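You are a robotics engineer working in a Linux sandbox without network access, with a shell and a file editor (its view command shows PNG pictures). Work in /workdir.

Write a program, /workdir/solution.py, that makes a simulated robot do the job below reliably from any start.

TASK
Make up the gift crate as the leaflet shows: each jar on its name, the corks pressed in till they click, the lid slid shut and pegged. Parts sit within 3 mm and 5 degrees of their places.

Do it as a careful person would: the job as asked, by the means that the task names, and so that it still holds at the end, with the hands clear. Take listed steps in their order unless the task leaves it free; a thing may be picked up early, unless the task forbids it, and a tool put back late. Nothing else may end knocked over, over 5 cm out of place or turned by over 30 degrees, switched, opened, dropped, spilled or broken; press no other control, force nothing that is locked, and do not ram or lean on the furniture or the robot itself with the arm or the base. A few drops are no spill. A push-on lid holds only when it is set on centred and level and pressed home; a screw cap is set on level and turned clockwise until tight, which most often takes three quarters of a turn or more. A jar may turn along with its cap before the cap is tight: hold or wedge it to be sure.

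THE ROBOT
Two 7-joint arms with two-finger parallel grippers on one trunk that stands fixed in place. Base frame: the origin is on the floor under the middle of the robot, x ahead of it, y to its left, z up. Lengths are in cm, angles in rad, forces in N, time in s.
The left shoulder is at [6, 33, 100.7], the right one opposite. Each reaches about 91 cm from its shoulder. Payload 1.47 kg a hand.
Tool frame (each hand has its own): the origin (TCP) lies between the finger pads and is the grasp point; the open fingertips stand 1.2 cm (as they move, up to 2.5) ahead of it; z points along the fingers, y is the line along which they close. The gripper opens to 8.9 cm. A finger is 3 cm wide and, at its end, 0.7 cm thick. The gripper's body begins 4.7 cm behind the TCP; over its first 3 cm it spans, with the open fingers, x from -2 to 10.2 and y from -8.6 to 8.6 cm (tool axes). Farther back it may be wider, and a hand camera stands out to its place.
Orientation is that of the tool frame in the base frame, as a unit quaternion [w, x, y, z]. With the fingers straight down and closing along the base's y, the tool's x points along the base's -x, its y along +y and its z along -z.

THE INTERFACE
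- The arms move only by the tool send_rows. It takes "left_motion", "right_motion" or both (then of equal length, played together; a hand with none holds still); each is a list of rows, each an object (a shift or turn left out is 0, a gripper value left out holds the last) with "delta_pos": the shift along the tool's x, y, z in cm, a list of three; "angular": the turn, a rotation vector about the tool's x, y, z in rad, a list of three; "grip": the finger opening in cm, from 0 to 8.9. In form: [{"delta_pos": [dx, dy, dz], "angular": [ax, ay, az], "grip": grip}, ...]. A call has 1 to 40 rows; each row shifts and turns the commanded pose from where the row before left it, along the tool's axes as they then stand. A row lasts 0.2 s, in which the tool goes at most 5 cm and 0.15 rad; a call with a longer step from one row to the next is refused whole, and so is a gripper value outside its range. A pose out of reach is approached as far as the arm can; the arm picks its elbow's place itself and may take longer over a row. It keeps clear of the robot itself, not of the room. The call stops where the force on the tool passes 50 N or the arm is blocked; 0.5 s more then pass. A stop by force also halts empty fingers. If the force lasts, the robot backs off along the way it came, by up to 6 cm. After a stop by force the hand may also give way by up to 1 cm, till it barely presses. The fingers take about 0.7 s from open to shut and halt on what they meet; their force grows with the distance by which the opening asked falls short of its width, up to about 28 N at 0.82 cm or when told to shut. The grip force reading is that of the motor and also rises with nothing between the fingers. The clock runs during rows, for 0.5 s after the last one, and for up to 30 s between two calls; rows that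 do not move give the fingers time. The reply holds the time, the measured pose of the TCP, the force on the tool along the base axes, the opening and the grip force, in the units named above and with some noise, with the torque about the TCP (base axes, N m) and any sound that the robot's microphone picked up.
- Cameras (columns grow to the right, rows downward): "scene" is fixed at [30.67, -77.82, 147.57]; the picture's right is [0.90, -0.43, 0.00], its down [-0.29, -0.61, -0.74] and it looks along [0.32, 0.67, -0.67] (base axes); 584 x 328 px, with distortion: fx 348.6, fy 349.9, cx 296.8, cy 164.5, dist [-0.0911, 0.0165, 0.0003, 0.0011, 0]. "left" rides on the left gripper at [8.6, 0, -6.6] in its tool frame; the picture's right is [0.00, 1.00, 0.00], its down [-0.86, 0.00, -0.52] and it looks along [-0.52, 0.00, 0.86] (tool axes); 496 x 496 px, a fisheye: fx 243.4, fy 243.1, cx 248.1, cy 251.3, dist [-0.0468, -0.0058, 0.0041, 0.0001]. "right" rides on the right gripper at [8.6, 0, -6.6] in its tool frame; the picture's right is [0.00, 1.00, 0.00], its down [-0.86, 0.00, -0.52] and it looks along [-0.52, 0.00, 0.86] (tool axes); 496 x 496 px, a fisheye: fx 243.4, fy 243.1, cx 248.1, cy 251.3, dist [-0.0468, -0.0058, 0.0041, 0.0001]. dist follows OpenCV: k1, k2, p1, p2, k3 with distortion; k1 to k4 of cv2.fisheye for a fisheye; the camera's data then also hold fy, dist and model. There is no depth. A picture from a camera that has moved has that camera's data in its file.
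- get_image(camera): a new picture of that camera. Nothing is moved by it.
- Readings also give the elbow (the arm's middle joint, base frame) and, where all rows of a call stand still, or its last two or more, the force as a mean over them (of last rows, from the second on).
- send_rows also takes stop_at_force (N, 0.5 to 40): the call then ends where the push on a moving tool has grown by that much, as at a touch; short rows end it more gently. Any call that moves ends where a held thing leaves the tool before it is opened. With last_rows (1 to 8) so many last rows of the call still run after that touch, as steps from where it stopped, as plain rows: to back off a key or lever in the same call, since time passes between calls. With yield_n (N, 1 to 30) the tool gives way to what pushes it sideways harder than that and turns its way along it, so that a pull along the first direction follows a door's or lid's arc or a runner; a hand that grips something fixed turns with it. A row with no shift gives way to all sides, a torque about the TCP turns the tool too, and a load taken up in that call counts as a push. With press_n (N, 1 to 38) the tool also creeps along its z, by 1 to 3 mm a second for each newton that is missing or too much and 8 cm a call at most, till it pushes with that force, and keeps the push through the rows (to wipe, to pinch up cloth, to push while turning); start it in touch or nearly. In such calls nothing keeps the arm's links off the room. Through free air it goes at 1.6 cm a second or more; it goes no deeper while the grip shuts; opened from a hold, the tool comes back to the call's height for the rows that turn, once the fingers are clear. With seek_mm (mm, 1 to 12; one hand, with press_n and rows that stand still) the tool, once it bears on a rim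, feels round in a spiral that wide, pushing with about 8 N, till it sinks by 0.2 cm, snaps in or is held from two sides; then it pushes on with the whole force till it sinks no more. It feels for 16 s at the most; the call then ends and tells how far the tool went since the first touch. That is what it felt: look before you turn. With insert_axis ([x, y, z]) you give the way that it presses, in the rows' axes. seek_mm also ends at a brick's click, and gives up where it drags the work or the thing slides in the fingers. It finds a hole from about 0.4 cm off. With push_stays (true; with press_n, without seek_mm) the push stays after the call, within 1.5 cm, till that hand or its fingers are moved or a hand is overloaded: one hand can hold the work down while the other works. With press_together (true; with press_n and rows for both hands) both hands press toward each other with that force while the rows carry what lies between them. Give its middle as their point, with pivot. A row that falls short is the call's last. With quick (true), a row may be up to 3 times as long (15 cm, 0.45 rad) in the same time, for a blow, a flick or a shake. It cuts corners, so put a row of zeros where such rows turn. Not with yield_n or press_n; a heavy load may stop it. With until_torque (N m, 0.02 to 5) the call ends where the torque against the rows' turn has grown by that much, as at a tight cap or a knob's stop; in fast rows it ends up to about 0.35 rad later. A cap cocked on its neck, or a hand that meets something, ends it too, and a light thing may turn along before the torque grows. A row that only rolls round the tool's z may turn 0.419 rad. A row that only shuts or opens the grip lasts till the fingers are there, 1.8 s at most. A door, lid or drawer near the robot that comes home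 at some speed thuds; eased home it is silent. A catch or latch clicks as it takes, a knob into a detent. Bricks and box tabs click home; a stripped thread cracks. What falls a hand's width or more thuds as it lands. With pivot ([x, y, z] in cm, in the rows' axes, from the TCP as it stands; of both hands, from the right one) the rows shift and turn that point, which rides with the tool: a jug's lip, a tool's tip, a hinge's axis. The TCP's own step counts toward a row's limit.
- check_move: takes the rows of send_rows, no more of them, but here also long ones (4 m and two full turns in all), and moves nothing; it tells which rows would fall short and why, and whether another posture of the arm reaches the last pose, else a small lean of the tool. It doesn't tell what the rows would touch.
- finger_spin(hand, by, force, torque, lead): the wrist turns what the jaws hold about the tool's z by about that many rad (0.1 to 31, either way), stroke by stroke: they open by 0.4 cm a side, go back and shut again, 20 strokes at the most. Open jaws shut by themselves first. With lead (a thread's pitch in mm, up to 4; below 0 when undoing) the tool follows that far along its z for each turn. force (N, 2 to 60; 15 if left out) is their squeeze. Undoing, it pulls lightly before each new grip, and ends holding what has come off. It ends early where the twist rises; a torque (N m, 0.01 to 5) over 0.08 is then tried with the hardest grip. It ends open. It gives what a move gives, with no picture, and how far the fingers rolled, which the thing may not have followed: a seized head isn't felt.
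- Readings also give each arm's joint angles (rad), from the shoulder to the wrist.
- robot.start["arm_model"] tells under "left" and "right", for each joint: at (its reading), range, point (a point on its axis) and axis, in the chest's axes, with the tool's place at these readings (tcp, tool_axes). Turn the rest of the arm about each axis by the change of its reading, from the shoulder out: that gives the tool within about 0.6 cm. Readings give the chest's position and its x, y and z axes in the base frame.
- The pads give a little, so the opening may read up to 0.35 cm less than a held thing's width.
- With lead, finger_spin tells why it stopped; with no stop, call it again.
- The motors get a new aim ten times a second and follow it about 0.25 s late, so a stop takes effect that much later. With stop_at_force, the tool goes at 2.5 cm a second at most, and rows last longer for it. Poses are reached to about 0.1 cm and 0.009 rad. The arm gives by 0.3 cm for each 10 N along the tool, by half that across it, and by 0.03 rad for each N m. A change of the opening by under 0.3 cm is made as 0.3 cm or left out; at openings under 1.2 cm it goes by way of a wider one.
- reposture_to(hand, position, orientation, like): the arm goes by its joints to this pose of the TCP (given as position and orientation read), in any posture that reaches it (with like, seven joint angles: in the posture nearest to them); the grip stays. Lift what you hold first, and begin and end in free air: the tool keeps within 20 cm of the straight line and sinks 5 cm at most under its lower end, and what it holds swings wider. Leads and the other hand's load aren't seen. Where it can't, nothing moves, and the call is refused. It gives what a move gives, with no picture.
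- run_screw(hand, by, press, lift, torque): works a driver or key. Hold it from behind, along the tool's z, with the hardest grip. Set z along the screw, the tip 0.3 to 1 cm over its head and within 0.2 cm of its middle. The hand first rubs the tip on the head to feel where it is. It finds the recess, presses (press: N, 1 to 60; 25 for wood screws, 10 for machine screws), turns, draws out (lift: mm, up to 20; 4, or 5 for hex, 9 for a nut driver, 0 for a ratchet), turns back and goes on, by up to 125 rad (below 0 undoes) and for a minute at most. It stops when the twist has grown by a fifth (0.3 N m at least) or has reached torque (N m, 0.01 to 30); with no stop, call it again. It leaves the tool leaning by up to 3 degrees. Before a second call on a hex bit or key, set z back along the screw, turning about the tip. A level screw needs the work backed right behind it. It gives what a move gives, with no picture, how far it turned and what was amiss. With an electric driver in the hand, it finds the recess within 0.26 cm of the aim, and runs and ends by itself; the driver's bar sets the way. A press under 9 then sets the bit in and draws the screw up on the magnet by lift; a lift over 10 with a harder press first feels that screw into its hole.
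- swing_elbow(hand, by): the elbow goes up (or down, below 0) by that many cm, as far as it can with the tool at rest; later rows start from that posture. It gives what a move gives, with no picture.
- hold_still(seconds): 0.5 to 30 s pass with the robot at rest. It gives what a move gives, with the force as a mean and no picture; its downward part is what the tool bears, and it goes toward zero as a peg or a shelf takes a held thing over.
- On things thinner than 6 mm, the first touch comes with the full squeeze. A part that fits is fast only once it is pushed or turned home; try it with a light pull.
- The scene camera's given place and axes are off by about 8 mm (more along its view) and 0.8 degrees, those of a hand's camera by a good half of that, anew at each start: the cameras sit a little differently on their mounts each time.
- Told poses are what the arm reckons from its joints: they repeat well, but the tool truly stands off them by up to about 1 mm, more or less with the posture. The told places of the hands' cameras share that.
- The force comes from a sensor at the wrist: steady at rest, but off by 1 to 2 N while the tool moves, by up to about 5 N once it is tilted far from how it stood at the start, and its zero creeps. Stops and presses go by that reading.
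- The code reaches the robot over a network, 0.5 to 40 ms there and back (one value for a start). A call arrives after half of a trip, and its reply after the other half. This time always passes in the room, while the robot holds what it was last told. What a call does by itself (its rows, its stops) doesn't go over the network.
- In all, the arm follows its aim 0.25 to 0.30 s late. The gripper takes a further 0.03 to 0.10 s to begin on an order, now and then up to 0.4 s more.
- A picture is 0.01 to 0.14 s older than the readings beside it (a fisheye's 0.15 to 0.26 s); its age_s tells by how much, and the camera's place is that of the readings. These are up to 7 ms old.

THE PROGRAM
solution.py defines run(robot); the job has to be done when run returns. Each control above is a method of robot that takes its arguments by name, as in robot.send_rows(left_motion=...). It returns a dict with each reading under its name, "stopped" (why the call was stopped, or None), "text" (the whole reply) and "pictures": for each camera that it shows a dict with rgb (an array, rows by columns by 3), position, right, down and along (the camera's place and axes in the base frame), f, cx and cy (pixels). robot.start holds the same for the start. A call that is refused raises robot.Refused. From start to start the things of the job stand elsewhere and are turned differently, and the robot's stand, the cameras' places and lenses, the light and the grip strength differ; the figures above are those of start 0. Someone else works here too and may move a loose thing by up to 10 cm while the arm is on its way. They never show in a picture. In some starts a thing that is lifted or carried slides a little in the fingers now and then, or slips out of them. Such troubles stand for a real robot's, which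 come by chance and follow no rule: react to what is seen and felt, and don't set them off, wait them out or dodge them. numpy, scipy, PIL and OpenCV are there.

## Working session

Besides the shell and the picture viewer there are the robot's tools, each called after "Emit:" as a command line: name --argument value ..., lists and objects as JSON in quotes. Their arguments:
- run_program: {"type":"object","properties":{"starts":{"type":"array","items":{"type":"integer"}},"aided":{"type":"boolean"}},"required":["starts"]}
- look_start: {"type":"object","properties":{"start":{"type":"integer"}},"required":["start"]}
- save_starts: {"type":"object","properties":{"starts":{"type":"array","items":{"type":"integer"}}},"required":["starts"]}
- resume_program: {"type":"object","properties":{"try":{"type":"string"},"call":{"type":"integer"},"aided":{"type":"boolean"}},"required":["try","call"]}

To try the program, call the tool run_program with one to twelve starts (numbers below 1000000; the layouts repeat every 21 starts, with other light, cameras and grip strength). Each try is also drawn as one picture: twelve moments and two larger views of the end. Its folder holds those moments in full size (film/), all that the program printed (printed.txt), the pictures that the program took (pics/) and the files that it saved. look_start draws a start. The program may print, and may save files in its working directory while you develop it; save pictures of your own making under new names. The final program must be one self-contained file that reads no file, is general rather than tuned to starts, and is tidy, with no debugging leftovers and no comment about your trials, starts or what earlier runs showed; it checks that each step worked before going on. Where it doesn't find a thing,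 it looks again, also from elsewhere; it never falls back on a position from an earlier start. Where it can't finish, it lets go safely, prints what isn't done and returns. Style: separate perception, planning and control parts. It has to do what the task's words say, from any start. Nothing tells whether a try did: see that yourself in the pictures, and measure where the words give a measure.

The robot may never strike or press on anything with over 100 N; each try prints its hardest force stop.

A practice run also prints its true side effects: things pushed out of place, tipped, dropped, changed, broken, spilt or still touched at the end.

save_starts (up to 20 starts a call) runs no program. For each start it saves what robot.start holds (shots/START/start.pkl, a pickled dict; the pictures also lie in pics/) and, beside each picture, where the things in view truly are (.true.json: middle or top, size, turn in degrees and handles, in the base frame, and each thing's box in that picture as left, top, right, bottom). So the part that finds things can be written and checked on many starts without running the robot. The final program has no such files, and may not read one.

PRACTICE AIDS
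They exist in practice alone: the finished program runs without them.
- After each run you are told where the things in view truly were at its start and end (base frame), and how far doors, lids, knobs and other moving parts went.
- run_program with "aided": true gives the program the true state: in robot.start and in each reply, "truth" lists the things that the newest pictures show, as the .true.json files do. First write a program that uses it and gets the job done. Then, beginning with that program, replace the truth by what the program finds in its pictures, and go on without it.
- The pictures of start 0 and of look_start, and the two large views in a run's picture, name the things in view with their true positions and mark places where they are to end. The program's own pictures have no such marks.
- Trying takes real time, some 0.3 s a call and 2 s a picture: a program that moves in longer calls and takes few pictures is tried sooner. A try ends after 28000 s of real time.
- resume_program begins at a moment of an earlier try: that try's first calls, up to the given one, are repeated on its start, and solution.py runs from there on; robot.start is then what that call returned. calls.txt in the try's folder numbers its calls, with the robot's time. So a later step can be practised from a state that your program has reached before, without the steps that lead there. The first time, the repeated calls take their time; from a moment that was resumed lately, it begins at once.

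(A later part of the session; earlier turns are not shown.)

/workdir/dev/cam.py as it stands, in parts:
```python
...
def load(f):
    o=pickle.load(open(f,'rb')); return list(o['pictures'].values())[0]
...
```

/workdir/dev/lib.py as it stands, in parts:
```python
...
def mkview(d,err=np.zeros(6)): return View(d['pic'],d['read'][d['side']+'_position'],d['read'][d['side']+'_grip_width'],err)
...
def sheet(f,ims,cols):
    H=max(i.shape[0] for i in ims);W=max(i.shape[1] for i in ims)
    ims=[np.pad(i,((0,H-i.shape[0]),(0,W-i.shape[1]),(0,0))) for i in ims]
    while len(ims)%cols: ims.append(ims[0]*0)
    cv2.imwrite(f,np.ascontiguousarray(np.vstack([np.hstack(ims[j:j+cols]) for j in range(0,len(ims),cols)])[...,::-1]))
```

```bash
cd /workdir && cat src/00_head.py src/10_geometry.py src/20_kit.py
```

```text
"""Makes up the gift crate: dividers, jars, corks, lid and pegs, in the leaflet's order.

The file has these parts: geometry and the robot's build, the kit's shapes, perception,
planning, control, and the job itself. Lengths are in cm, angles in rad, forces in N.
"""
from itertools import product

import cv2
import numpy as np
from scipy import ndimage
from scipy.optimize import least_squares
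from scipy.spatial import ConvexHull
from scipy.spatial.transform import Rotation
# ======================================================================================
# Geometry: frames and solids
# ======================================================================================

UP = np.array([0.0, 0.0, 1.0])


def unit(v):
    return v / (np.linalg.norm(v, axis=-1, keepdims=True) + 1e-12)


def wrap(angle, period=2 * np.pi):
    return (angle + period / 2) % period - period / 2


def turn(vector):
    """Rotation matrix of a rotation vector."""
    return Rotation.from_rotvec(vector).as_matrix()


def turn_z(angle):
    c, s = np.cos(angle), np.sin(angle)
    return np.array([[c, -s, 0.0], [s, c, 0.0], [0.0, 0.0, 1.0]])


def turn_vector(matrix):
    return Rotation.from_matrix(matrix).as_rotvec()


def heading(v):
    return float(np.arctan2(v[1], v[0]))


class Frame:
    """A rigid pose: origin p and axes R. Calling it maps local points outward."""

    def __init__(self, p=(0.0, 0.0, 0.0), R=None):
        self.p = np.array(p, float)
        self.R = np.eye(3) if R is None else np.array(R, float)

    @staticmethod
    def upright(x, y, z, yaw=0.0):
        return Frame((x, y, z), turn_z(yaw))

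    def __call__(self, points):
        return np.asarray(points, float) @ self.R.T + self.p

    def __matmul__(self, other):
        return Frame(self(other.p), self.R @ other.R)

    def local(self, points):
        return (np.asarray(points, float) - self.p) @ self.R

    def inverse(self):
        return Frame(-self.p @ self.R, self.R.T)

    def shifted(self, vector):
        return Frame(self.p + vector, self.R)

    def raised(self, height):
        return self.shifted(UP * height)

    def nudged(self, step):
        """The frame after a shift step[:3] and a turn step[3:6] in its own axes."""
        return self @ Frame(step[:3], turn(step[3:6]))

    @property
    def yaw(self):
        return heading(self.R[:, 0])

    @property
    def tilt(self):
        return float(np.arccos(np.clip(self.R[2, 2], -1.0, 1.0)))


class Solid:
    """A box, or a cylinder along z (round=True), given by its middle and half sizes."""

    def __init__(self, frame, half, round=False):
        self.frame, self.half, self.round = frame, np.array(half, float), round

    @staticmethod
    def box(xs, ys, zs):
        low, high = np.sort([xs, ys, zs]).T
        return Solid(Frame((low + high) / 2), (high - low) / 2)

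    @staticmethod
    def cylinder(radius, zs):
        return Solid(Frame((0, 0, np.mean(zs))), (radius, radius, (zs[1] - zs[0]) / 2), True)

    def placed(self, frame):
        return Solid(frame @ self.frame, self.half, self.round)

    def distance(self, points):
        """Signed distance of points from the surface."""
        q = np.abs(self.frame.local(points))
        if self.round:
            d = np.stack([np.hypot(q[..., 0], q[..., 1]), q[..., 2]], -1) - self.half[1:]
        else:
            d = q - self.half
        return np.linalg.norm(np.maximum(d, 0), axis=-1) + np.minimum(d.max(-1), 0)

    def hides(self, eye, points, grow=0.0):
        """Which points lie behind this solid, seen from the eye."""
        o = self.frame.local(eye)
        d = self.frame.local(points) - o
        d = np.where(np.abs(d) < 1e-9, 1e-9, d)
        half = self.half + grow
        a, b = (-half - o) / d, (half - o) / d
        enter, leave = np.minimum(a, b).max(-1), np.maximum(a, b).min(-1)
        if self.round:
            dd, od = (d[..., :2] ** 2).sum(-1), d[..., :2] @ o[:2]
            root = np.sqrt(np.maximum(od ** 2 - dd * (o[:2] @ o[:2] - half[0] ** 2), 0))
            enter, leave = np.maximum(enter, (-od - root) / dd), np.minimum(leave, (root - od) / dd)
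        return (enter < leave) & (leave > 0) & (enter < 1)

    def corners(self):
        if self.round:
            return self.frame(np.vstack([ring(self.half[0], z, 16) for z in (-self.half[2], self.half[2])]))
        return self.frame(np.array(list(product((-1, 1), repeat=3))) * self.half)


def ring(radius, z, count=48):
    a = np.linspace(0, 2 * np.pi, count, endpoint=False)
    return np.stack([radius * np.cos(a), radius * np.sin(a), np.full(count, float(z))], 1)


def line(a, b, spacing):
    a, b = np.array(a, float), np.array(b, float)
    return np.linspace(a, b, max(2, int(np.ceil(np.linalg.norm(b - a) / spacing)) + 1))


# ======================================================================================
# The robot's build
# ======================================================================================

SIDES = ("left", "right")
SHOULDER = {"left": np.array([6.0, 33.0, 100.7]), "right": np.array([6.0, -33.0, 100.7])}
WRIST_BEHIND, WRIST_ASIDE = 24.7, 7.6    # the wrist's centre, from the TCP and the tool's axis
MAX_STRETCH = 63.6                       # shoulder to wrist centre, short of a straight elbow
WIDE_OPEN = 8.9
LENS = np.array([8.6, 0.0, -6.6])        # hand camera in the tool frame
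LENS_AXIS = unit(np.array([-0.52, 0.0, 0.86]))
FINGERS_DOWN = np.diag([1.0, -1.0, -1.0])


def tool_axes(yaw, lean=0.0, roll=0.0):
    """Fingers down with the camera towards yaw; lean swings the fingertips that way too."""
    return turn_z(yaw) @ turn([roll, -lean, 0.0]) @ FINGERS_DOWN


def tool_angles(R):
    """The yaw, lean and roll that tool_axes turns into R."""
    m = R @ FINGERS_DOWN
    yaw = np.arctan2(m[1, 0] - m[0, 1], m[0, 0] + m[1, 1])
    swing = turn_vector(turn_z(-yaw) @ m)
    return np.array([yaw, -swing[1], swing[0]])


def bearing(side, point):
    """Direction from a shoulder to a point."""
    return heading(np.asarray(point)[:2] - SHOULDER[side][:2])


def stretch(side, p, R):
    """How far the wrist's centre has to be from the shoulder; takes stacks of poses too."""
    axis = R[..., 2]
    wrist = p - WRIST_BEHIND * axis - SHOULDER[side]
    along = (wrist * axis).sum(-1)
    aside = np.linalg.norm(wrist - along[..., None] * axis, axis=-1)
    return np.hypot(along, aside - WRIST_ASIDE)


def tip_ahead(opening):
    """How far the fingertips stand ahead of the TCP; their links swing them forward."""
    return np.sqrt(5.5 ** 2 - (opening / 2 - 0.9) ** 2) - 3.0


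def gripper_solids(opening):
    """The gripper in its tool frame."""
    tip, inner = tip_ahead(opening), opening / 2
    solids = [Solid.box((-2.3, 3.0), (-5.3, 5.3), (-22.0, -4.4))]
    for s in (-1, 1):
        solids += [Solid.box((-1.5, 1.5), (s * inner, s * (inner + 0.68)), (tip - 0.9, tip)),
                   Solid.box((-1.5, 1.5), (s * inner, s * (inner + 1.22)), (tip - 7.0, tip - 0.9)),
                   Solid(Frame((0, s * (inner + 2.5), tip - 6.0), turn([s * 0.86, 0, 0])), (1.3, 0.8, 2.6))]
    return solids
# ======================================================================================
# The kit: shapes and colours of its parts, each in a frame under its middle
# ======================================================================================

TABLE_TOP = 74.0
TABLE_RGB = np.array([86.0, 109.0, 132.0])
# Colour under the light that gives the table TABLE_RGB, and the spread of its tone.
COLOURS = {
    "table": (TABLE_RGB, (0.10, 0.10, 1.2)),
    "wood": ((150, 126, 84), (0.16, 0.25, 1.0)),
    "cork": ((140, 113, 77), (0.12, 0.18, 0.7)),
    "bar": ((84, 57, 41), (0.13, 0.16, 0.5)),
    "hole": ((30, 24, 18), (0.30, 0.40, 0.5)),
    "pesto": ((71, 116, 50), (0.20, 0.35, 0.9)),
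    "olive": ((45, 44, 47), (0.08, 0.09, 0.35)),
    "pepper": ((133, 42, 33), (0.25, 0.25, 0.9)),
    "honey": ((163, 138, 52), (0.12, 0.25, 0.7)),
    "salt": ((165, 171, 173), (0.07, 0.08, 0.30)),
    "chilli": ((150, 88, 32), (0.18, 0.35, 0.8)),
    "juniper": ((48, 36, 72), (0.18, 0.22, 0.8)),
    "saffron": ((155, 137, 28), (0.12, 0.35, 0.8)),
}
BACK_ROW = ("pesto", "olive", "pepper", "honey")
FRONT_ROW = ("salt", "chilli", "juniper", "saffron")

# The crate's x runs towards its low end, where the lid goes in; its y points to the back.
PITCH = 6.4
FLOOR, RIM, SILL = 0.6, 7.4, 6.3
GUIDE_TOP = 4.5
CELLS = {name: np.array([PITCH * (i - 1.5), y, FLOOR])
         for row, y in ((BACK_ROW, PITCH / 2), (FRONT_ROW, -PITCH / 2)) for i, name in enumerate(row)}
HOLES = [np.array([13.6, y, SILL]) for y in (4.0, -4.0)]
DIVIDER_HEIGHT, STAND_LIFT = 3.6, 0.4
LID_PLATE, BAR_X, BAR_TOP = 0.4, 12.8, 2.0
CAPPED_HEIGHT, OPEN_HEIGHT = 5.3, 4.2
CORK_RADIUS, CORK_PLUG, CORK_HEIGHT = 1.7, 1.0, 2.1
PEG_SHANK, PEG_HEIGHT, BLOCK_LIFT = 3.1, 4.5, 0.4


class Outline:
    """The silhouette of a convex set of points, showing one colour against another."""

    def __init__(self, points, inside, outside="table", lowest=-np.inf, spot=False):
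        self.points, self.lowest, self.spot = np.asarray(points, float), lowest, spot
        self.colours = (inside, outside)

    def trace(self, eye, spacing):
        """Points on the silhouette seen from the eye, and the way it runs at each."""
        ahead = unit(self.points.mean(0) - eye)
        across = unit(np.cross(ahead, [0.31, 0.57, 0.76]))
        rays = self.points - eye
        flat = rays @ np.stack([across, np.cross(ahead, across)], 1) / np.maximum(rays @ ahead, 1e-3)[:, None]
        loop = self.points[ConvexHull(flat, qhull_options="QJ").vertices]
        points, ways = sample_segments(loop, np.roll(loop, -1, 0), spacing)
        keep = points[:, 2] >= self.lowest
        return points[keep], ways[keep]


class Edges:
    """The border of a flat upward face, given anticlockwise from above, with sides left out."""

    spot = False

    def __init__(self, corners, z, inside, outside="table", sides=None):
        loop = np.c_[corners, np.full(len(corners), z)]
        sides = list(range(len(loop))) if sides is None else list(sides)
        self.starts, self.ends = loop[sides], np.roll(loop, -1, 0)[sides]
        self.colours = (inside, outside)

    def trace(self, eye, spacing):
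        points, ways = sample_segments(self.starts, self.ends, spacing)
        return points, -ways


def sample_segments(starts, ends, spacing):
    lengths = np.linalg.norm(ends - starts, axis=1)
    bounds = np.r_[0, np.cumsum(lengths)]
    count = max(16, int(bounds[-1] / spacing))
    at = (np.arange(count) + 0.5) * bounds[-1] / count
    index = np.searchsorted(bounds, at) - 1
    ways = unit(ends - starts)[index]
    return starts[index] + ways * (at - bounds[index])[:, None], ways


def rectangle(xs, ys):
    return np.array([(xs[0], ys[0]), (xs[1], ys[0]), (xs[1], ys[1]), (xs[0], ys[1])], float)


def lathe(*profile):
    return np.vstack([ring(radius, z) for radius, z in profile])


def prism(corners, zs):
    return np.vstack([np.c_[corners, np.full(len(corners), z)] for z in zs])


class Shape:
    """A kind of part: its colour, plan and height for the search, its contours, its solids."""

    def __init__(self, colour, plan, heights, contours, solids):
        self.colour, self.plan, self.heights = colour, np.array(plan, float), heights
        self.contours, self.solids = contours, solids
        self.round = len(plan) > 8
        self.radius = float(np.linalg.norm(self.plan, axis=1).max())


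def name_dots():
    return [Outline(ring(1.1, 0) + CELLS[name] + (0, 0.8, 0), name, "wood", spot=True) for name in CELLS]


def crate_shape():
    outer, inner = rectangle((-13.6, 14.4), (-7.2, 7.2)), rectangle((-12.8, 12.0), (-6.4, 6.4))
    contours = [Edges(outer, RIM, "wood", sides=(0, 2, 3)),
                Edges(inner[::-1], RIM, "wood", "hole", sides=(0, 2, 3)),
                Edges(rectangle((12.8, 14.4), (-6.2, 6.2)), SILL, "wood", sides=(1,)),
                Edges(rectangle((12.8, 14.4), (-6.2, 6.2)), SILL, "wood", "hole", sides=(3,))]
    contours += [Outline(ring(0.36, 0) + hole, "hole", "wood", spot=True) for hole in HOLES]
    solids = [Solid.box((-13.6, 14.4), (-7.2, 7.2), (0, FLOOR)),
              Solid.box((-13.6, -12.8), (-7.2, 7.2), (0, RIM)),
              Solid.box((12.8, 14.4), (-7.2, 7.2), (0, SILL)),
              Solid.box((-13.6, 14.4), (6.4, 7.2), (0, RIM)),
              Solid.box((-13.6, 14.4), (-7.2, -6.4), (0, RIM))]
    return Shape("wood", outer, (0, RIM), contours + name_dots(), solids)


def divider_shape(length):
    half, top = length / 2, DIVIDER_HEIGHT
    side = [(-half, 0), (half, 0), (half, top - 0.3), (half - 0.3, top), (0.3 - half, top), (-half, top - 0.3)]
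    points = [(x, y, z) for x, z in side for y in (-0.15, 0.15)]
    return Shape("wood", rectangle((-half, half), (-0.15, 0.15)), (0, top), [Outline(points, "wood")],
                 [Solid.box((-half, half), (-0.15, 0.15), (0, top))])


def jar_shape(name):
    if name in BACK_ROW:
        top, profile = CAPPED_HEIGHT, [(2.1, 0), (2.1, 3.9), (2.0, 5.2), (1.93, 5.3)]
    else:
        top, profile = OPEN_HEIGHT, [(2.1, 0), (2.1, 3.1), (1.97, 4.2)]
    return Shape(name, ring(2.05, 0, 24)[:, :2], (2.2, top), [Outline(lathe(*profile), name, lowest=2.2)],
                 [Solid.cylinder(2.1, (0, top))])


def cork_shape():
    head = lathe((CORK_RADIUS, CORK_PLUG), (CORK_RADIUS, CORK_HEIGHT))
    return Shape("cork", ring(CORK_RADIUS, 0, 24)[:, :2], (CORK_PLUG, CORK_HEIGHT), [Outline(head, "cork")],
                 [Solid.cylinder(CORK_RADIUS, (CORK_PLUG, CORK_HEIGHT)), Solid.cylinder(1.3, (0, CORK_PLUG))])


def lid_shape():
    plate = [(-13.6, 6.4), (-13.6, -6.4), (-12.7, -6.75), (12.0, -6.75), (12.0, 6.75), (-12.7, 6.75)]
    bar = rectangle((12.0, 13.6), (-6.25, 6.25))
    contours = [Edges(plate, LID_PLATE, "wood", sides=(0, 2, 4)),
                Edges(plate, LID_PLATE, "wood", "bar", sides=(3,)),
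                Edges(bar, BAR_TOP, "bar", sides=(0, 1, 2))]
    contours += [Outline(ring(0.38, BAR_TOP) + (BAR_X, hole[1], 0), "hole", "bar", spot=True) for hole in HOLES]
    solids = [Solid.box((-13.6, 12.0), (-6.75, 6.75), (0, LID_PLATE)),
              Solid.box((12.0, 13.6), (-6.25, 6.25), (0, BAR_TOP))]
    return Shape("wood", rectangle((-13.6, 12.0), (-6.75, 6.75)), (0, LID_PLATE), contours, solids)


def peg_shape():
    head = lathe((0.8, PEG_SHANK), (0.8, PEG_HEIGHT - 0.12), (0.7, PEG_HEIGHT))
    return Shape("pepper", ring(0.8, 0, 16)[:, :2], (PEG_SHANK, PEG_HEIGHT), [Outline(head, "pepper", "olive")],
                 [Solid.cylinder(0.8, (PEG_SHANK, PEG_HEIGHT)), Solid.cylinder(0.25, (0, PEG_SHANK))])


CRATE, LID, CORK, PEG = crate_shape(), lid_shape(), cork_shape(), peg_shape()
LONG_DIVIDER, SHORT_DIVIDER = divider_shape(25.5), divider_shape(12.7)
JARS = {name: jar_shape(name) for name in CELLS}
```

```bash
cd /workdir && cat src/30_perception.py src/50_control.py
```

```text
# ======================================================================================
# Perception
# ======================================================================================

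LENS_AXES = np.array([[0.0, -0.85617, -0.5167], [1.0, 0.0, 0.0], [0.0, -0.5167, 0.85617]])


def tone_of(rgb):
    """Two hue ratios and the brightness, all logarithmic."""
    log = np.log(np.asarray(rgb, np.float32) + 12.0)
    return np.stack([log[..., 0] - log[..., 1], log[..., 2] - log[..., 1], log.mean(-1)], -1)


class View:
    """A hand camera's picture, balanced on the table's colour, and where it was taken from."""

    def __init__(self, picture, tcp, opening, mount_error):
        axes = np.stack([picture["right"], picture["down"], picture["along"]], 1)
        self.tool = Frame(tcp, Rotation.from_matrix(axes @ LENS_AXES.T).as_matrix())
        self.focal = np.array([picture["f"], picture["fy"]])
        self.centre = np.array([picture["cx"], picture["cy"]])
        self.dist = np.array(picture["dist"], float)
        self.opening = opening
        self.remount(mount_error)
        self.rgb = self.balanced(np.asarray(picture["rgb"], np.float32))
        self.tone = tone_of(cv2.GaussianBlur(self.rgb, (0, 0), 0.8))

    def remount(self, mount_error):
        self.eye = self.tool @ Frame(LENS, LENS_AXES).nudged(mount_error)

    @staticmethod
    def balanced(rgb):
        red, green, blue = np.moveaxis(rgb, -1, 0)
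        table = (blue > 1.2 * red) & (blue > 1.05 * green) & (green > 1.05 * red) & (blue > 55)
        if table.sum() < 1500:
            return rgb
        return rgb * (TABLE_RGB / np.median(rgb[table], 0)).astype(np.float32)

    def spread(self, angle):
        a2, k = angle * angle, self.dist
        return 1 + a2 * (k[0] + a2 * (k[1] + a2 * (k[2] + a2 * k[3])))

    def project(self, points):
        q = self.eye.local(points)
        radius = np.hypot(q[..., 0], q[..., 1]) + 1e-9
        angle = np.minimum(np.arctan2(radius, q[..., 2]), 1.6)
        return q[..., :2] * (angle * self.spread(angle) / radius)[..., None] * self.focal + self.centre

    def sees(self, points, blockers=(), margin=0.15):
        """Which points are inside the picture and clear of the gripper and of the blockers."""
        middle = (np.array(self.rgb.shape[1::-1]) - 1) / 2
        seen = np.linalg.norm(self.project(points) - middle, axis=-1) < middle[0] - 10
        for solid in gripper_solids(self.opening):
            seen &= ~solid.placed(self.tool).hides(self.eye.p, points, margin)
        for solid in blockers:
            seen &= ~solid.hides(self.eye.p, points)
        return seen

    def likeness(self, colour):
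        """How like a colour each pixel is, from 0 to 1."""
        rgb, spread = COLOURS[colour]
        off = (self.tone - tone_of(rgb)) / np.array(spread, np.float32)
        return np.exp(-0.25 * (off ** 2).sum(-1) ** 1.5)

    def lookup(self, image, pixels):
        flat = pixels.reshape(-1, pixels.shape[-2] if pixels.ndim > 2 else 1, 2).astype(np.float32)
        return cv2.remap(image, flat, None, cv2.INTER_LINEAR).reshape(pixels.shape[:-1] + image.shape[2:])

    def sample(self, image, points):
        return self.lookup(image, self.project(points))


def search(view, shape, base, centre, reach, yaws=(0.0,), count=1, blockers=()):
    """The likeliest upright places of a shape standing at height base, as (score, frame)."""
    low, high = base + np.array(shape.heights)
    cell = 0.1 if np.ptp(shape.plan, axis=0).min() < 5 else 0.2
    half = reach + shape.radius + 5.0
    axis = np.arange(-half, half, cell)
    ground = np.stack(np.broadcast_arrays(centre[0] + axis[:, None], centre[1] + axis, high), -1)
    coarse = ground[::3, ::3]
    seen = np.kron(view.sees(coarse, blockers, 0.3), np.ones((3, 3)))[:len(axis), :len(axis)].astype(np.float32)
    own = view.sample(view.likeness(shape.colour), ground)
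    contrast = ndimage.gaussian_filter(own - view.sample(view.likeness("table"), ground), 0.8)

    stride = 2 if shape.radius < 13 else 3
    near = np.hypot(axis[:, None], axis) <= reach
    if shape is not CRATE:
        near &= ndimage.maximum_filter(own * seen, 3 if cell < 0.2 else 15) > 0.4
    seeds = ground[::stride, ::stride, :2][near[::stride, ::stride]].astype(np.float32)
    if not len(seeds):
        return []

    rim, normals = plan_samples(shape.plan)
    inset = min(0.45, np.ptp(shape.plan, axis=0).min() / 2)
    eye, shrink = view.eye.p[:2], (view.eye.p[2] - high) / (view.eye.p[2] - low)
    scores = []
    for yaw in yaws:
        r = turn_z(yaw)[:2, :2]
        top, outward = seeds[:, None] + rim @ r.T, normals @ r.T
        slide = (eye - top) * (1 - shrink)
        edge = top + slide * ((slide * outward).sum(-1, keepdims=True) > 0)
        inner, outer = (tuple(np.moveaxis(np.clip((edge + outward * step - ground[0, 0, :2]) / cell + 0.5,
                                                  0, len(axis) - 1).astype(int), -1, 0)) for step in (-inset, 0.4))
        weight = seen[inner] * seen[outer]
        scores.append((weight * (contrast[inner] - contrast[outer])).sum(1) / (1.4 * weight.sum(1) + 0.6 * len(rim)))
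    best, which = np.max(scores, 0), np.argmax(scores, 0)
    found = []
    while len(found) < count and best.max() > 0:
        k = best.argmax()
        frame = Frame.upright(*seeds[k], base, yaws[which[k]])
        found.append((float(best[k]), frame))
        offsets = np.abs((seeds - seeds[k]) @ frame.R[:2, :2])
        best = np.where((offsets < np.ptp(shape.plan, axis=0) * 0.7 + (0, 1.2 * (not shape.round))).all(1), 0, best)
    return found


def plan_samples(plan):
    """Points along a plan's border with their outward normals; short sides get several too."""
    points, normals = [], []
    for a, b in zip(plan, np.roll(plan, -1, 0)):
        count = 1 if len(plan) > 8 else max(4, int(np.linalg.norm(b - a) / 1.8))
        points += [a + (b - a) * (k + 0.5) / count for k in range(count)]
        normals += [unit(b - a)[::-1] * (1, -1)] * count
    return np.array(points), np.array(normals)


class Matches:
    """Contour points of a shape in one view, each with the edge found across it."""

    def __init__(self, view, shape, frame, reach, blockers=(), contours=None):
        self.view = view
        eye = frame.local(view.eye.p)
        hiders = list(blockers) + [Solid(frame @ s.frame, s.half - 0.14, s.round) for s in shape.solids]
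        parts = [(np.zeros((0, 3)), np.zeros((0, 2)), np.zeros((0, 2)), np.zeros(0))]
        for contour in contours or shape.contours:
            points, ways = contour.trace(eye, min(0.45, shape.radius / 8))
            world = frame(points)
            seen = view.sees(world + 0.05 * unit(view.eye.p - world), hiders)
            if seen.sum() < (0.8 * len(points) if contour.spot else 1):
                continue
            pixels = view.project(world[seen])
            along = unit(view.project(frame(points[seen] + 0.02 * ways[seen])) - pixels)
            normals = along[:, ::-1] * (1, -1)
            offsets, strength = find_edges(view, pixels, normals, contour.colours, reach)
            if contour.spot and reach < 4:
                offsets -= np.median(offsets)
            parts.append((points[seen], pixels + normals * offsets[:, None], normals, strength))
        self.points, self.targets, self.normals, strength = (np.concatenate(column) for column in zip(*parts))
        self.weights = np.clip(strength / 6.0, 0.0, 1.0)

    def misses(self, frame):
        """Distance in pixels of each contour point from its edge."""
        return ((self.view.project(frame(self.points)) - self.targets) * self.normals).sum(1)

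    def agreeing(self, frame):
        return (np.abs(self.misses(frame)) < 1.3) & (self.weights > 0.4)


def find_edges(view, pixels, normals, colours, reach):
    """Where along each normal the picture changes most from the inner to the outer colour."""
    steps = np.arange(-reach - 3, reach + 3.1, 0.5)
    inside, outside = (np.array(COLOURS[name][0], float) for name in colours)
    change = unit(inside - outside)
    if colours[1] == "table" and colours[0] not in ("olive", "salt"):
        change = unit(change - 0.75 * (change @ unit(outside)) * unit(outside))
    across = pixels[:, None] + normals[:, None] * steps[:, None]
    profile = sum(view.lookup(view.rgb, across + normals[:, None, ::-1] * (k, -k)) for k in (-1.2, 0, 1.2)) / 3
    drop = -2 * ndimage.gaussian_filter1d(profile @ change, 1.8, axis=1, order=1)
    favoured = np.minimum(drop, 0.3 * drop + 8) * np.exp(-0.5 * (steps / (1.2 * reach)) ** 2)
    k, rows = favoured[:, 6:-6].argmax(1) + 6, np.arange(len(pixels))
    k += np.argmax([drop[rows, k + j] for j in range(-2, 3)], 0) - 2
    a, b, c = (drop[rows, k + j] for j in (-1, 0, 1))
    peak = (b >= a) & (b >= c)
    return steps[k] + 0.25 * np.where(peak, (a - c) / np.minimum(a - 2 * b + c, -1e-6), 0), b * peak


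class Fit:
    """A shape's pose fitted to the edges in views, moving only along the given freedoms.

    A freedom is (axis, spread): axes 0-2 shift and 3-5 turn it, about and along `about`.
    """

    def __init__(self, views, shape, frame, freedoms, blockers=(), reaches=(9, 5, 3, 2), about=None):
        about = about or Frame(frame.p)
        axes, spreads = (np.array(column) for column in zip(*freedoms))
        rest = about.inverse() @ frame

        def posed(x):
            step = np.zeros(6)
            step[axes] = x
            return about.nudged(step) @ rest

        def residuals(x):
            pose = posed(x)
            return np.concatenate([m.misses(pose) * m.weights for m in matches] + [x / spreads])

        x = np.zeros(len(axes))
        for reach in reaches:
            matches = [Matches(view, shape, posed(x), reach, blockers) for view in views]
            result = least_squares(residuals, x, loss="cauchy", f_scale=max(0.6, reach / 4), x_scale=spreads / 10,
                                   max_nfev=15)
            x = result.x
        self.frame = posed(x)
        agreeing = np.concatenate([m.agreeing(self.frame) for m in matches])
        self.count = int(agreeing.sum())
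        self.share = self.count / max(len(agreeing), 1)
        rows = result.jac[np.r_[agreeing, np.ones(len(axes), bool)]]
        self.doubt = np.sqrt(np.diag(np.linalg.pinv(rows.T @ rows)))


def sliding(shape):
    """The freedoms of a shape that stands on something level."""
    return [(0, 2.0), (1, 2.0)] + ([] if shape.round else [(5, 0.3)])


def calibrate(views, frames):
    """The camera's mount error and the crate's frame, from the name dots seen from several sides.

    Also gives the share of the dots' edges that agree, which is low if the crate moved meanwhile.
    """
    dots = name_dots()
    frames = [Fit([view], CRATE, frame, sliding(CRATE) + [(2, 1.0), (3, 0.03), (4, 0.03)]).frame
              for view, frame in zip(views, frames)]
    x = np.r_[np.zeros(6), frames[0].p, frames[0].yaw]

    def residuals(x):
        for view in views:
            view.remount(x[:6])
        crate = Frame.upright(*x[6:])
        return np.concatenate([m.misses(crate) * m.weights for m in matches] + [x[:3] / 0.5, x[3:6] / 0.008])

    for reach in (3, 2, 2):
        matches = [Matches(view, CRATE, frame, reach, contours=dots) for view, frame in zip(views, frames)]
        x = least_squares(residuals, x, loss="soft_l1", f_scale=0.5, x_scale="jac").x
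        residuals(x)
        frames = [Frame.upright(*x[6:])] * len(views)
    share = min((m.agreeing(frames[0]).sum() / max(len(m.points), 48) for m in matches))
    return x[:6], frames[0], share
# ======================================================================================
# Control
# ======================================================================================

class Hand:
    """Moves one arm and keeps its latest readings."""

    def __init__(self, robot, side):
        self.robot, self.side = robot, side
        self.reply = robot.start
        self.mount_error = np.zeros(6)

    def reading(self, name):
        return self.reply[f"{self.side}_{name}"]

    @property
    def pose(self):
        w, x, y, z = self.reading("orientation")
        return Frame(self.reading("position"), Rotation.from_quat([x, y, z, w]).as_matrix())

    @property
    def opening(self):
        return float(self.reading("grip_width"))

    @property
    def force(self):
        return np.array(self.reading("wrist_force"), float)

    @property
    def stopped(self):
        return self.reply.get("stopped")

    def send(self, rows, **options):
        for first in range(0, len(rows), 40):
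            self.reply = self.robot.send_rows(**{f"{self.side}_motion": rows[first:first + 40]}, **options)
            if self.stopped:
                break
        return not self.stopped

    def rows_through(self, poses, pace):
        """Rows from the present pose through the given ones, easing in and out of each leg."""
        rows, here = [], self.pose
        for goal in poses:
            a, b = self.coordinates(here), self.coordinates(goal)
            length = max(np.linalg.norm(b[:3] - a[:3]) / pace, np.linalg.norm(b[3:] - a[3:]) / 0.135)
            count = int(np.ceil(length)) + (2 if length > 1 else 0) or 1
            weights = np.minimum(1.0, np.minimum(np.arange(count) + 1, count - np.arange(count)) / 2.5)
            for share in np.cumsum(weights) / weights.sum():
                c = a + (b - a) * share
                there = Frame(c[:3], tool_axes(*c[3:]))
                step = here.inverse() @ there
                rows.append({"delta_pos": step.p.tolist(), "angular": turn_vector(step.R).tolist()})
                here = there
        return rows

    def coordinates(self, pose):
        """Position, yaw, lean and roll, with the yaw on the branch that the wrist can follow."""
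        angles = tool_angles(pose.R)
        ahead = bearing(self.side, pose.p)
        angles[0] = ahead + wrap(angles[0] - ahead)
        return np.r_[pose.p, angles]

    def move(self, *poses, pace=4.0, grip=None, rest=1):
        rows = self.rows_through(poses, pace) + [{} for _ in range(rest)]
        if grip is not None:
            rows[0]["grip"] = float(grip)
        return self.send(rows)

    def reposture(self, pose):
        """Go to a pose with the elbow up and the shoulder well inside its range."""
        sign = 1 if self.side == "right" else -1
        ahead = bearing(self.side, pose.p)
        like = [sign * ahead, 0.4, 0.0, 1.8, 0.0, 0.9, sign * wrap(ahead - tool_angles(pose.R)[0])]
        x, y, z, w = Rotation.from_matrix(pose.R).as_quat()
        self.reply = self.robot.reposture_to(hand=self.side, position=pose.p.tolist(),
                                             orientation=[w, x, y, z], like=like)

    def picture(self):
        return self.robot.get_image(camera=self.side)["pictures"][self.side]
```

```bash
cd /workdir && cat dev/lib.py dev/t_cal.py dev/collect.py dev/show.py
```

```text
import glob,pickle,time,sys
for _f in sorted(glob.glob('/workdir/src/*.py')): exec(compile(open(_f).read(),_f,'exec'))
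np.set_printoptions(precision=3,suppress=True,linewidth=170)
def mkview(d,err=np.zeros(6)): return View(d['pic'],d['read'][d['side']+'_position'],d['read'][d['side']+'_grip_width'],err)
def truth(d,name):
    T=d['truth'] if isinstance(d['truth'],list) else d['truth']['things']
    return [t for t in T if t['name']==name]
def draw(view,items,scale=2,blockers=(),mask=False,crop=None):
    im=cv2.resize(np.clip(view.rgb*1.3,0,255).astype(np.uint8),None,fx=scale,fy=scale,interpolation=cv2.INTER_CUBIC)
    pts=[]
    for shape,frame in items:
        m=Matches(view,shape,frame,2,blockers); ok=m.agreeing(frame); uv=(view.project(frame(m.points))+0.5)*scale-0.5; pts.append(uv)
        for p,o in zip(uv,ok): cv2.circle(im,tuple(np.round(p*8).astype(int)),8,(0,255,0) if o else (255,0,255),-1,cv2.LINE_AA,3)
    if mask:
        for s in gripper_solids(view.opening):
            c=s.placed(view.tool).corners()
            for i in range(8):
                for j in (1,2,4):
                    if not i&j: cv2.polylines(im,[np.round((view.project(line(c[i],c[i|j],0.5))+.5)*scale).astype(np.int32)],False,(0,255,255),1)
    if crop is not None:
        c=np.round((view.project(crop[0])+.5)*scale).astype(int); r=crop[1]
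        im=np.pad(im,((r,r),(r,r),(0,0)))[max(c[1],0):max(c[1],0)+2*r,max(c[0],0):max(c[0],0)+2*r]
    return im
def sheet(f,ims,cols):
    H=max(i.shape[0] for i in ims);W=max(i.shape[1] for i in ims)
    ims=[np.pad(i,((0,H-i.shape[0]),(0,W-i.shape[1]),(0,0))) for i in ims]
    while len(ims)%cols: ims.append(ims[0]*0)
    cv2.imwrite(f,np.ascontiguousarray(np.vstack([np.hstack(ims[j:j+cols]) for j in range(0,len(ims),cols)])[...,::-1]))
exec(open('/workdir/dev/lib.py').read())
out={};ims=[]
for f in sorted(glob.glob('runs/00[67]*/data.pkl')):
    D=pickle.load(open(f,'rb'))
    for side in SIDES:
        ds=[d for d in D if d['side']==side and d['tag'][0]=='c']; vs=[mkview(d) for d in ds]
        t0=time.time()
        (sc,fr),=search(vs[0],CRATE,74,(72,-5),15,np.radians(np.arange(-130,-49,3)))
        t1=time.time()
        fr=Fit(vs[:1],CRATE,fr,sliding(CRATE)).frame
        frs=[search(v,CRATE,74,fr.p,2,[fr.yaw])[0][1] for v in vs]
        err,cr,share=calibrate(vs,frs); t2=time.time()
        t=truth(ds[0],'gift crate')[0]
        ms=np.concatenate([Matches(v,CRATE,cr,2,contours=name_dots()).misses(cr) for v in vs])
        off=np.mean([d['pic']['position']-v.tool(LENS) for d,v in zip(ds,vs)],0)
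        print(f[9:-9],side[0],'%.2f %.1fs %.1fs'%(sc,t1-t0,t2-t1),err,'sh %.2f mad %.2f'%(share,np.median(np.abs(ms))),cr([.4,0,0])-(t['centre'][:2]+[74]),'%.2f'%(np.degrees(cr.yaw)-t['yaw']),off)
        out[f,side]=(err,cr)
        if len(ims)<4: ims.append(draw(vs[len(ims)+1],[(CRATE,cr)],scale=1.6,mask=True))
pickle.dump({k:(e,c.p,c.R) for k,(e,c) in out.items()},open('dev/cals.pkl','wb')); sheet('v/a.png',ims,2)
import pickle,time
def cam_pose(target,dist,yaw,lean,roll=0,off=0.0):
    R=tool_axes(np.radians(yaw),np.radians(lean),np.radians(roll))
    return Frame(np.array(target)-R@LENS_AXIS*dist-R@LENS,R)
def run(robot):
    H={s:Hand(robot,s) for s in SIDES}; data=[]
    def shot(h,tag,pose):
        st=stretch(h.side,pose.p,pose.R)
        if st>64: print('skip',tag,st); return
        h.move(pose,rest=2); o=robot.get_image(camera=h.side)
        r={k:v for k,v in h.reply.items() if k.startswith(h.side)}
        data.append(dict(tag=tag,side=h.side,pic=o['pictures'][h.side],read=r,truth=o.get('truth')))

    L,R=H['left'],H['right']
    park={'left':Frame([58,42,96],tool_axes(0,0.1)),'right':Frame([58,-42,96],tool_axes(0,0.1))}
    for s in SIDES:
        H[s].reposture(park[s])
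    shot(R,'ov1',cam_pose([66,-36,74],30,0,20))
    shot(R,'ov2',cam_pose([58,-30,74],22,0,15))
    shot(R,'ov3',cam_pose([58,-6,74],25,10,15))
    c=[71,-5,75]
    for k,(d,y,l,r) in enumerate([(30,10,28,0),(24,10,42,0),(24,90,15,-15),(24,-70,20,20),(23,0,15,0)]): shot(R,'c%d'%k,cam_pose(c,d,y,l,r))
    R.move(park['right'])
    shot(L,'ov1',cam_pose([70,28,74],30,0,25))
    shot(L,'ov2',cam_pose([57,24,74],24,0,15))
    shot(L,'ov3',cam_pose([78,26,74],24,0,33))
    for k,(d,y,l,r) in enumerate([(30,-15,30,0),(24,-15,42,0),(24,-90,20,15),(24,60,15,-25),(23,-10,20,0)]): shot(L,'c%d'%k,cam_pose(c,d,y,l,r))
    L.move(park['left'])
    pickle.dump(data,open('data.pkl','wb'))
import sys,cv2,numpy as np,glob
# usage: show.py out scale cols rot files...
out,scale,cols,rot=sys.argv[1],float(sys.argv[2]),int(sys.argv[3]),int(sys.argv[4])
ims=[]
for f in sys.argv[5:]:
    im=cv2.imread(f)
    if rot: im=im[::-1,::-1].copy()
    im=cv2.resize(im,None,fx=scale,fy=scale,interpolation=cv2.INTER_CUBIC)
    cv2.putText(im,f.split('/')[-1][:-4],(5,18),0,0.6,(0,255,255),2); ims.append(im)
H=max(i.shape[0] for i in ims);W=max(i.shape[1] for i in ims)
ims=[cv2.copyMakeBorder(i,0,H-i.shape[0],0,W-i.shape[1],0) for i in ims]
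while len(ims)%cols: ims.append(ims[0]*0)
cv2.imwrite(out,np.vstack([np.hstack(ims[j:j+cols]) for j in range(0,len(ims),cols)]))
```

View /workdir/start0/pics/000_scene.png

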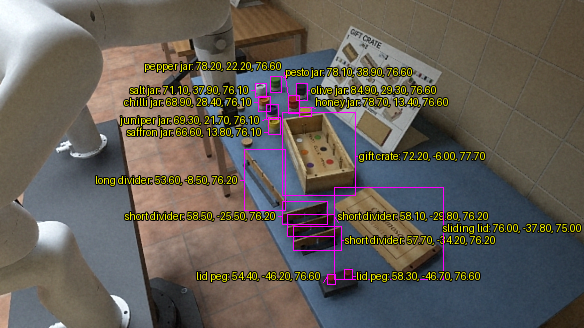

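```bash
cd /workdir && cat > dev/t_ov.py <<'E'
exec(open('/workdir/dev/lib.py').read())
D=pickle.load(open(sys.argv[1],'rb'))
ims=[np.clip(mkview(d).rgb*1.3,0,255).astype(np.uint8) for d in D if d['tag'][:2]=='ov']
sheet('v/a.png',ims,3)
print([ (t['name'],t['centre'],t['yaw']) for t in (D[0]['truth'] if isinstance(D[0]['truth'],list) else D[0]['truth']['things'])])
E
rm -f v/a.png; python3 dev/t_ov.py runs/007_start3/data.pkl; nproc; free -g
```

```text
[('gift crate', [71.7, -4.9, 77.7], -105.0), ('long divider', [54.2, -2.1, 76.2], -82.0), ('short divider', [57.6, -27.5, 76.2], 3.0), ('short divider', [57.8, -31.9, 76.2], 3.0), ('short divider', [58.1, -36.3, 76.2], 3.0), ('pesto jar', [83.9, 26.5, 76.6], -113.0), ('olive jar', [83.4, 19.2, 76.6], -78.0), ('pepper jar', [76.6, 23.5, 76.6], -87.0), ('honey jar', [76.5, 16.3, 76.6], -83.0), ('salt jar', [76.3, 38.5, 76.1], -74.0), ('chilli jar', [67.0, 29.0, 76.1], -117.0), ('juniper jar', [69.4, 21.2, 76.1], -99.0), ('saffron jar', [66.1, 14.7, 76.1], -90.0), ('sliding lid', [77.0, -39.4, 75.0], -89.0), ('lid peg', [54.1, -47.3, 76.6], -120.0), ('lid peg', [57.6, -49.3, 76.6], -120.0)]
2
               total        used        free      shared  buff/cache   available
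Mem:               3           0           3           0           0           3
Swap:              0           0           0
```

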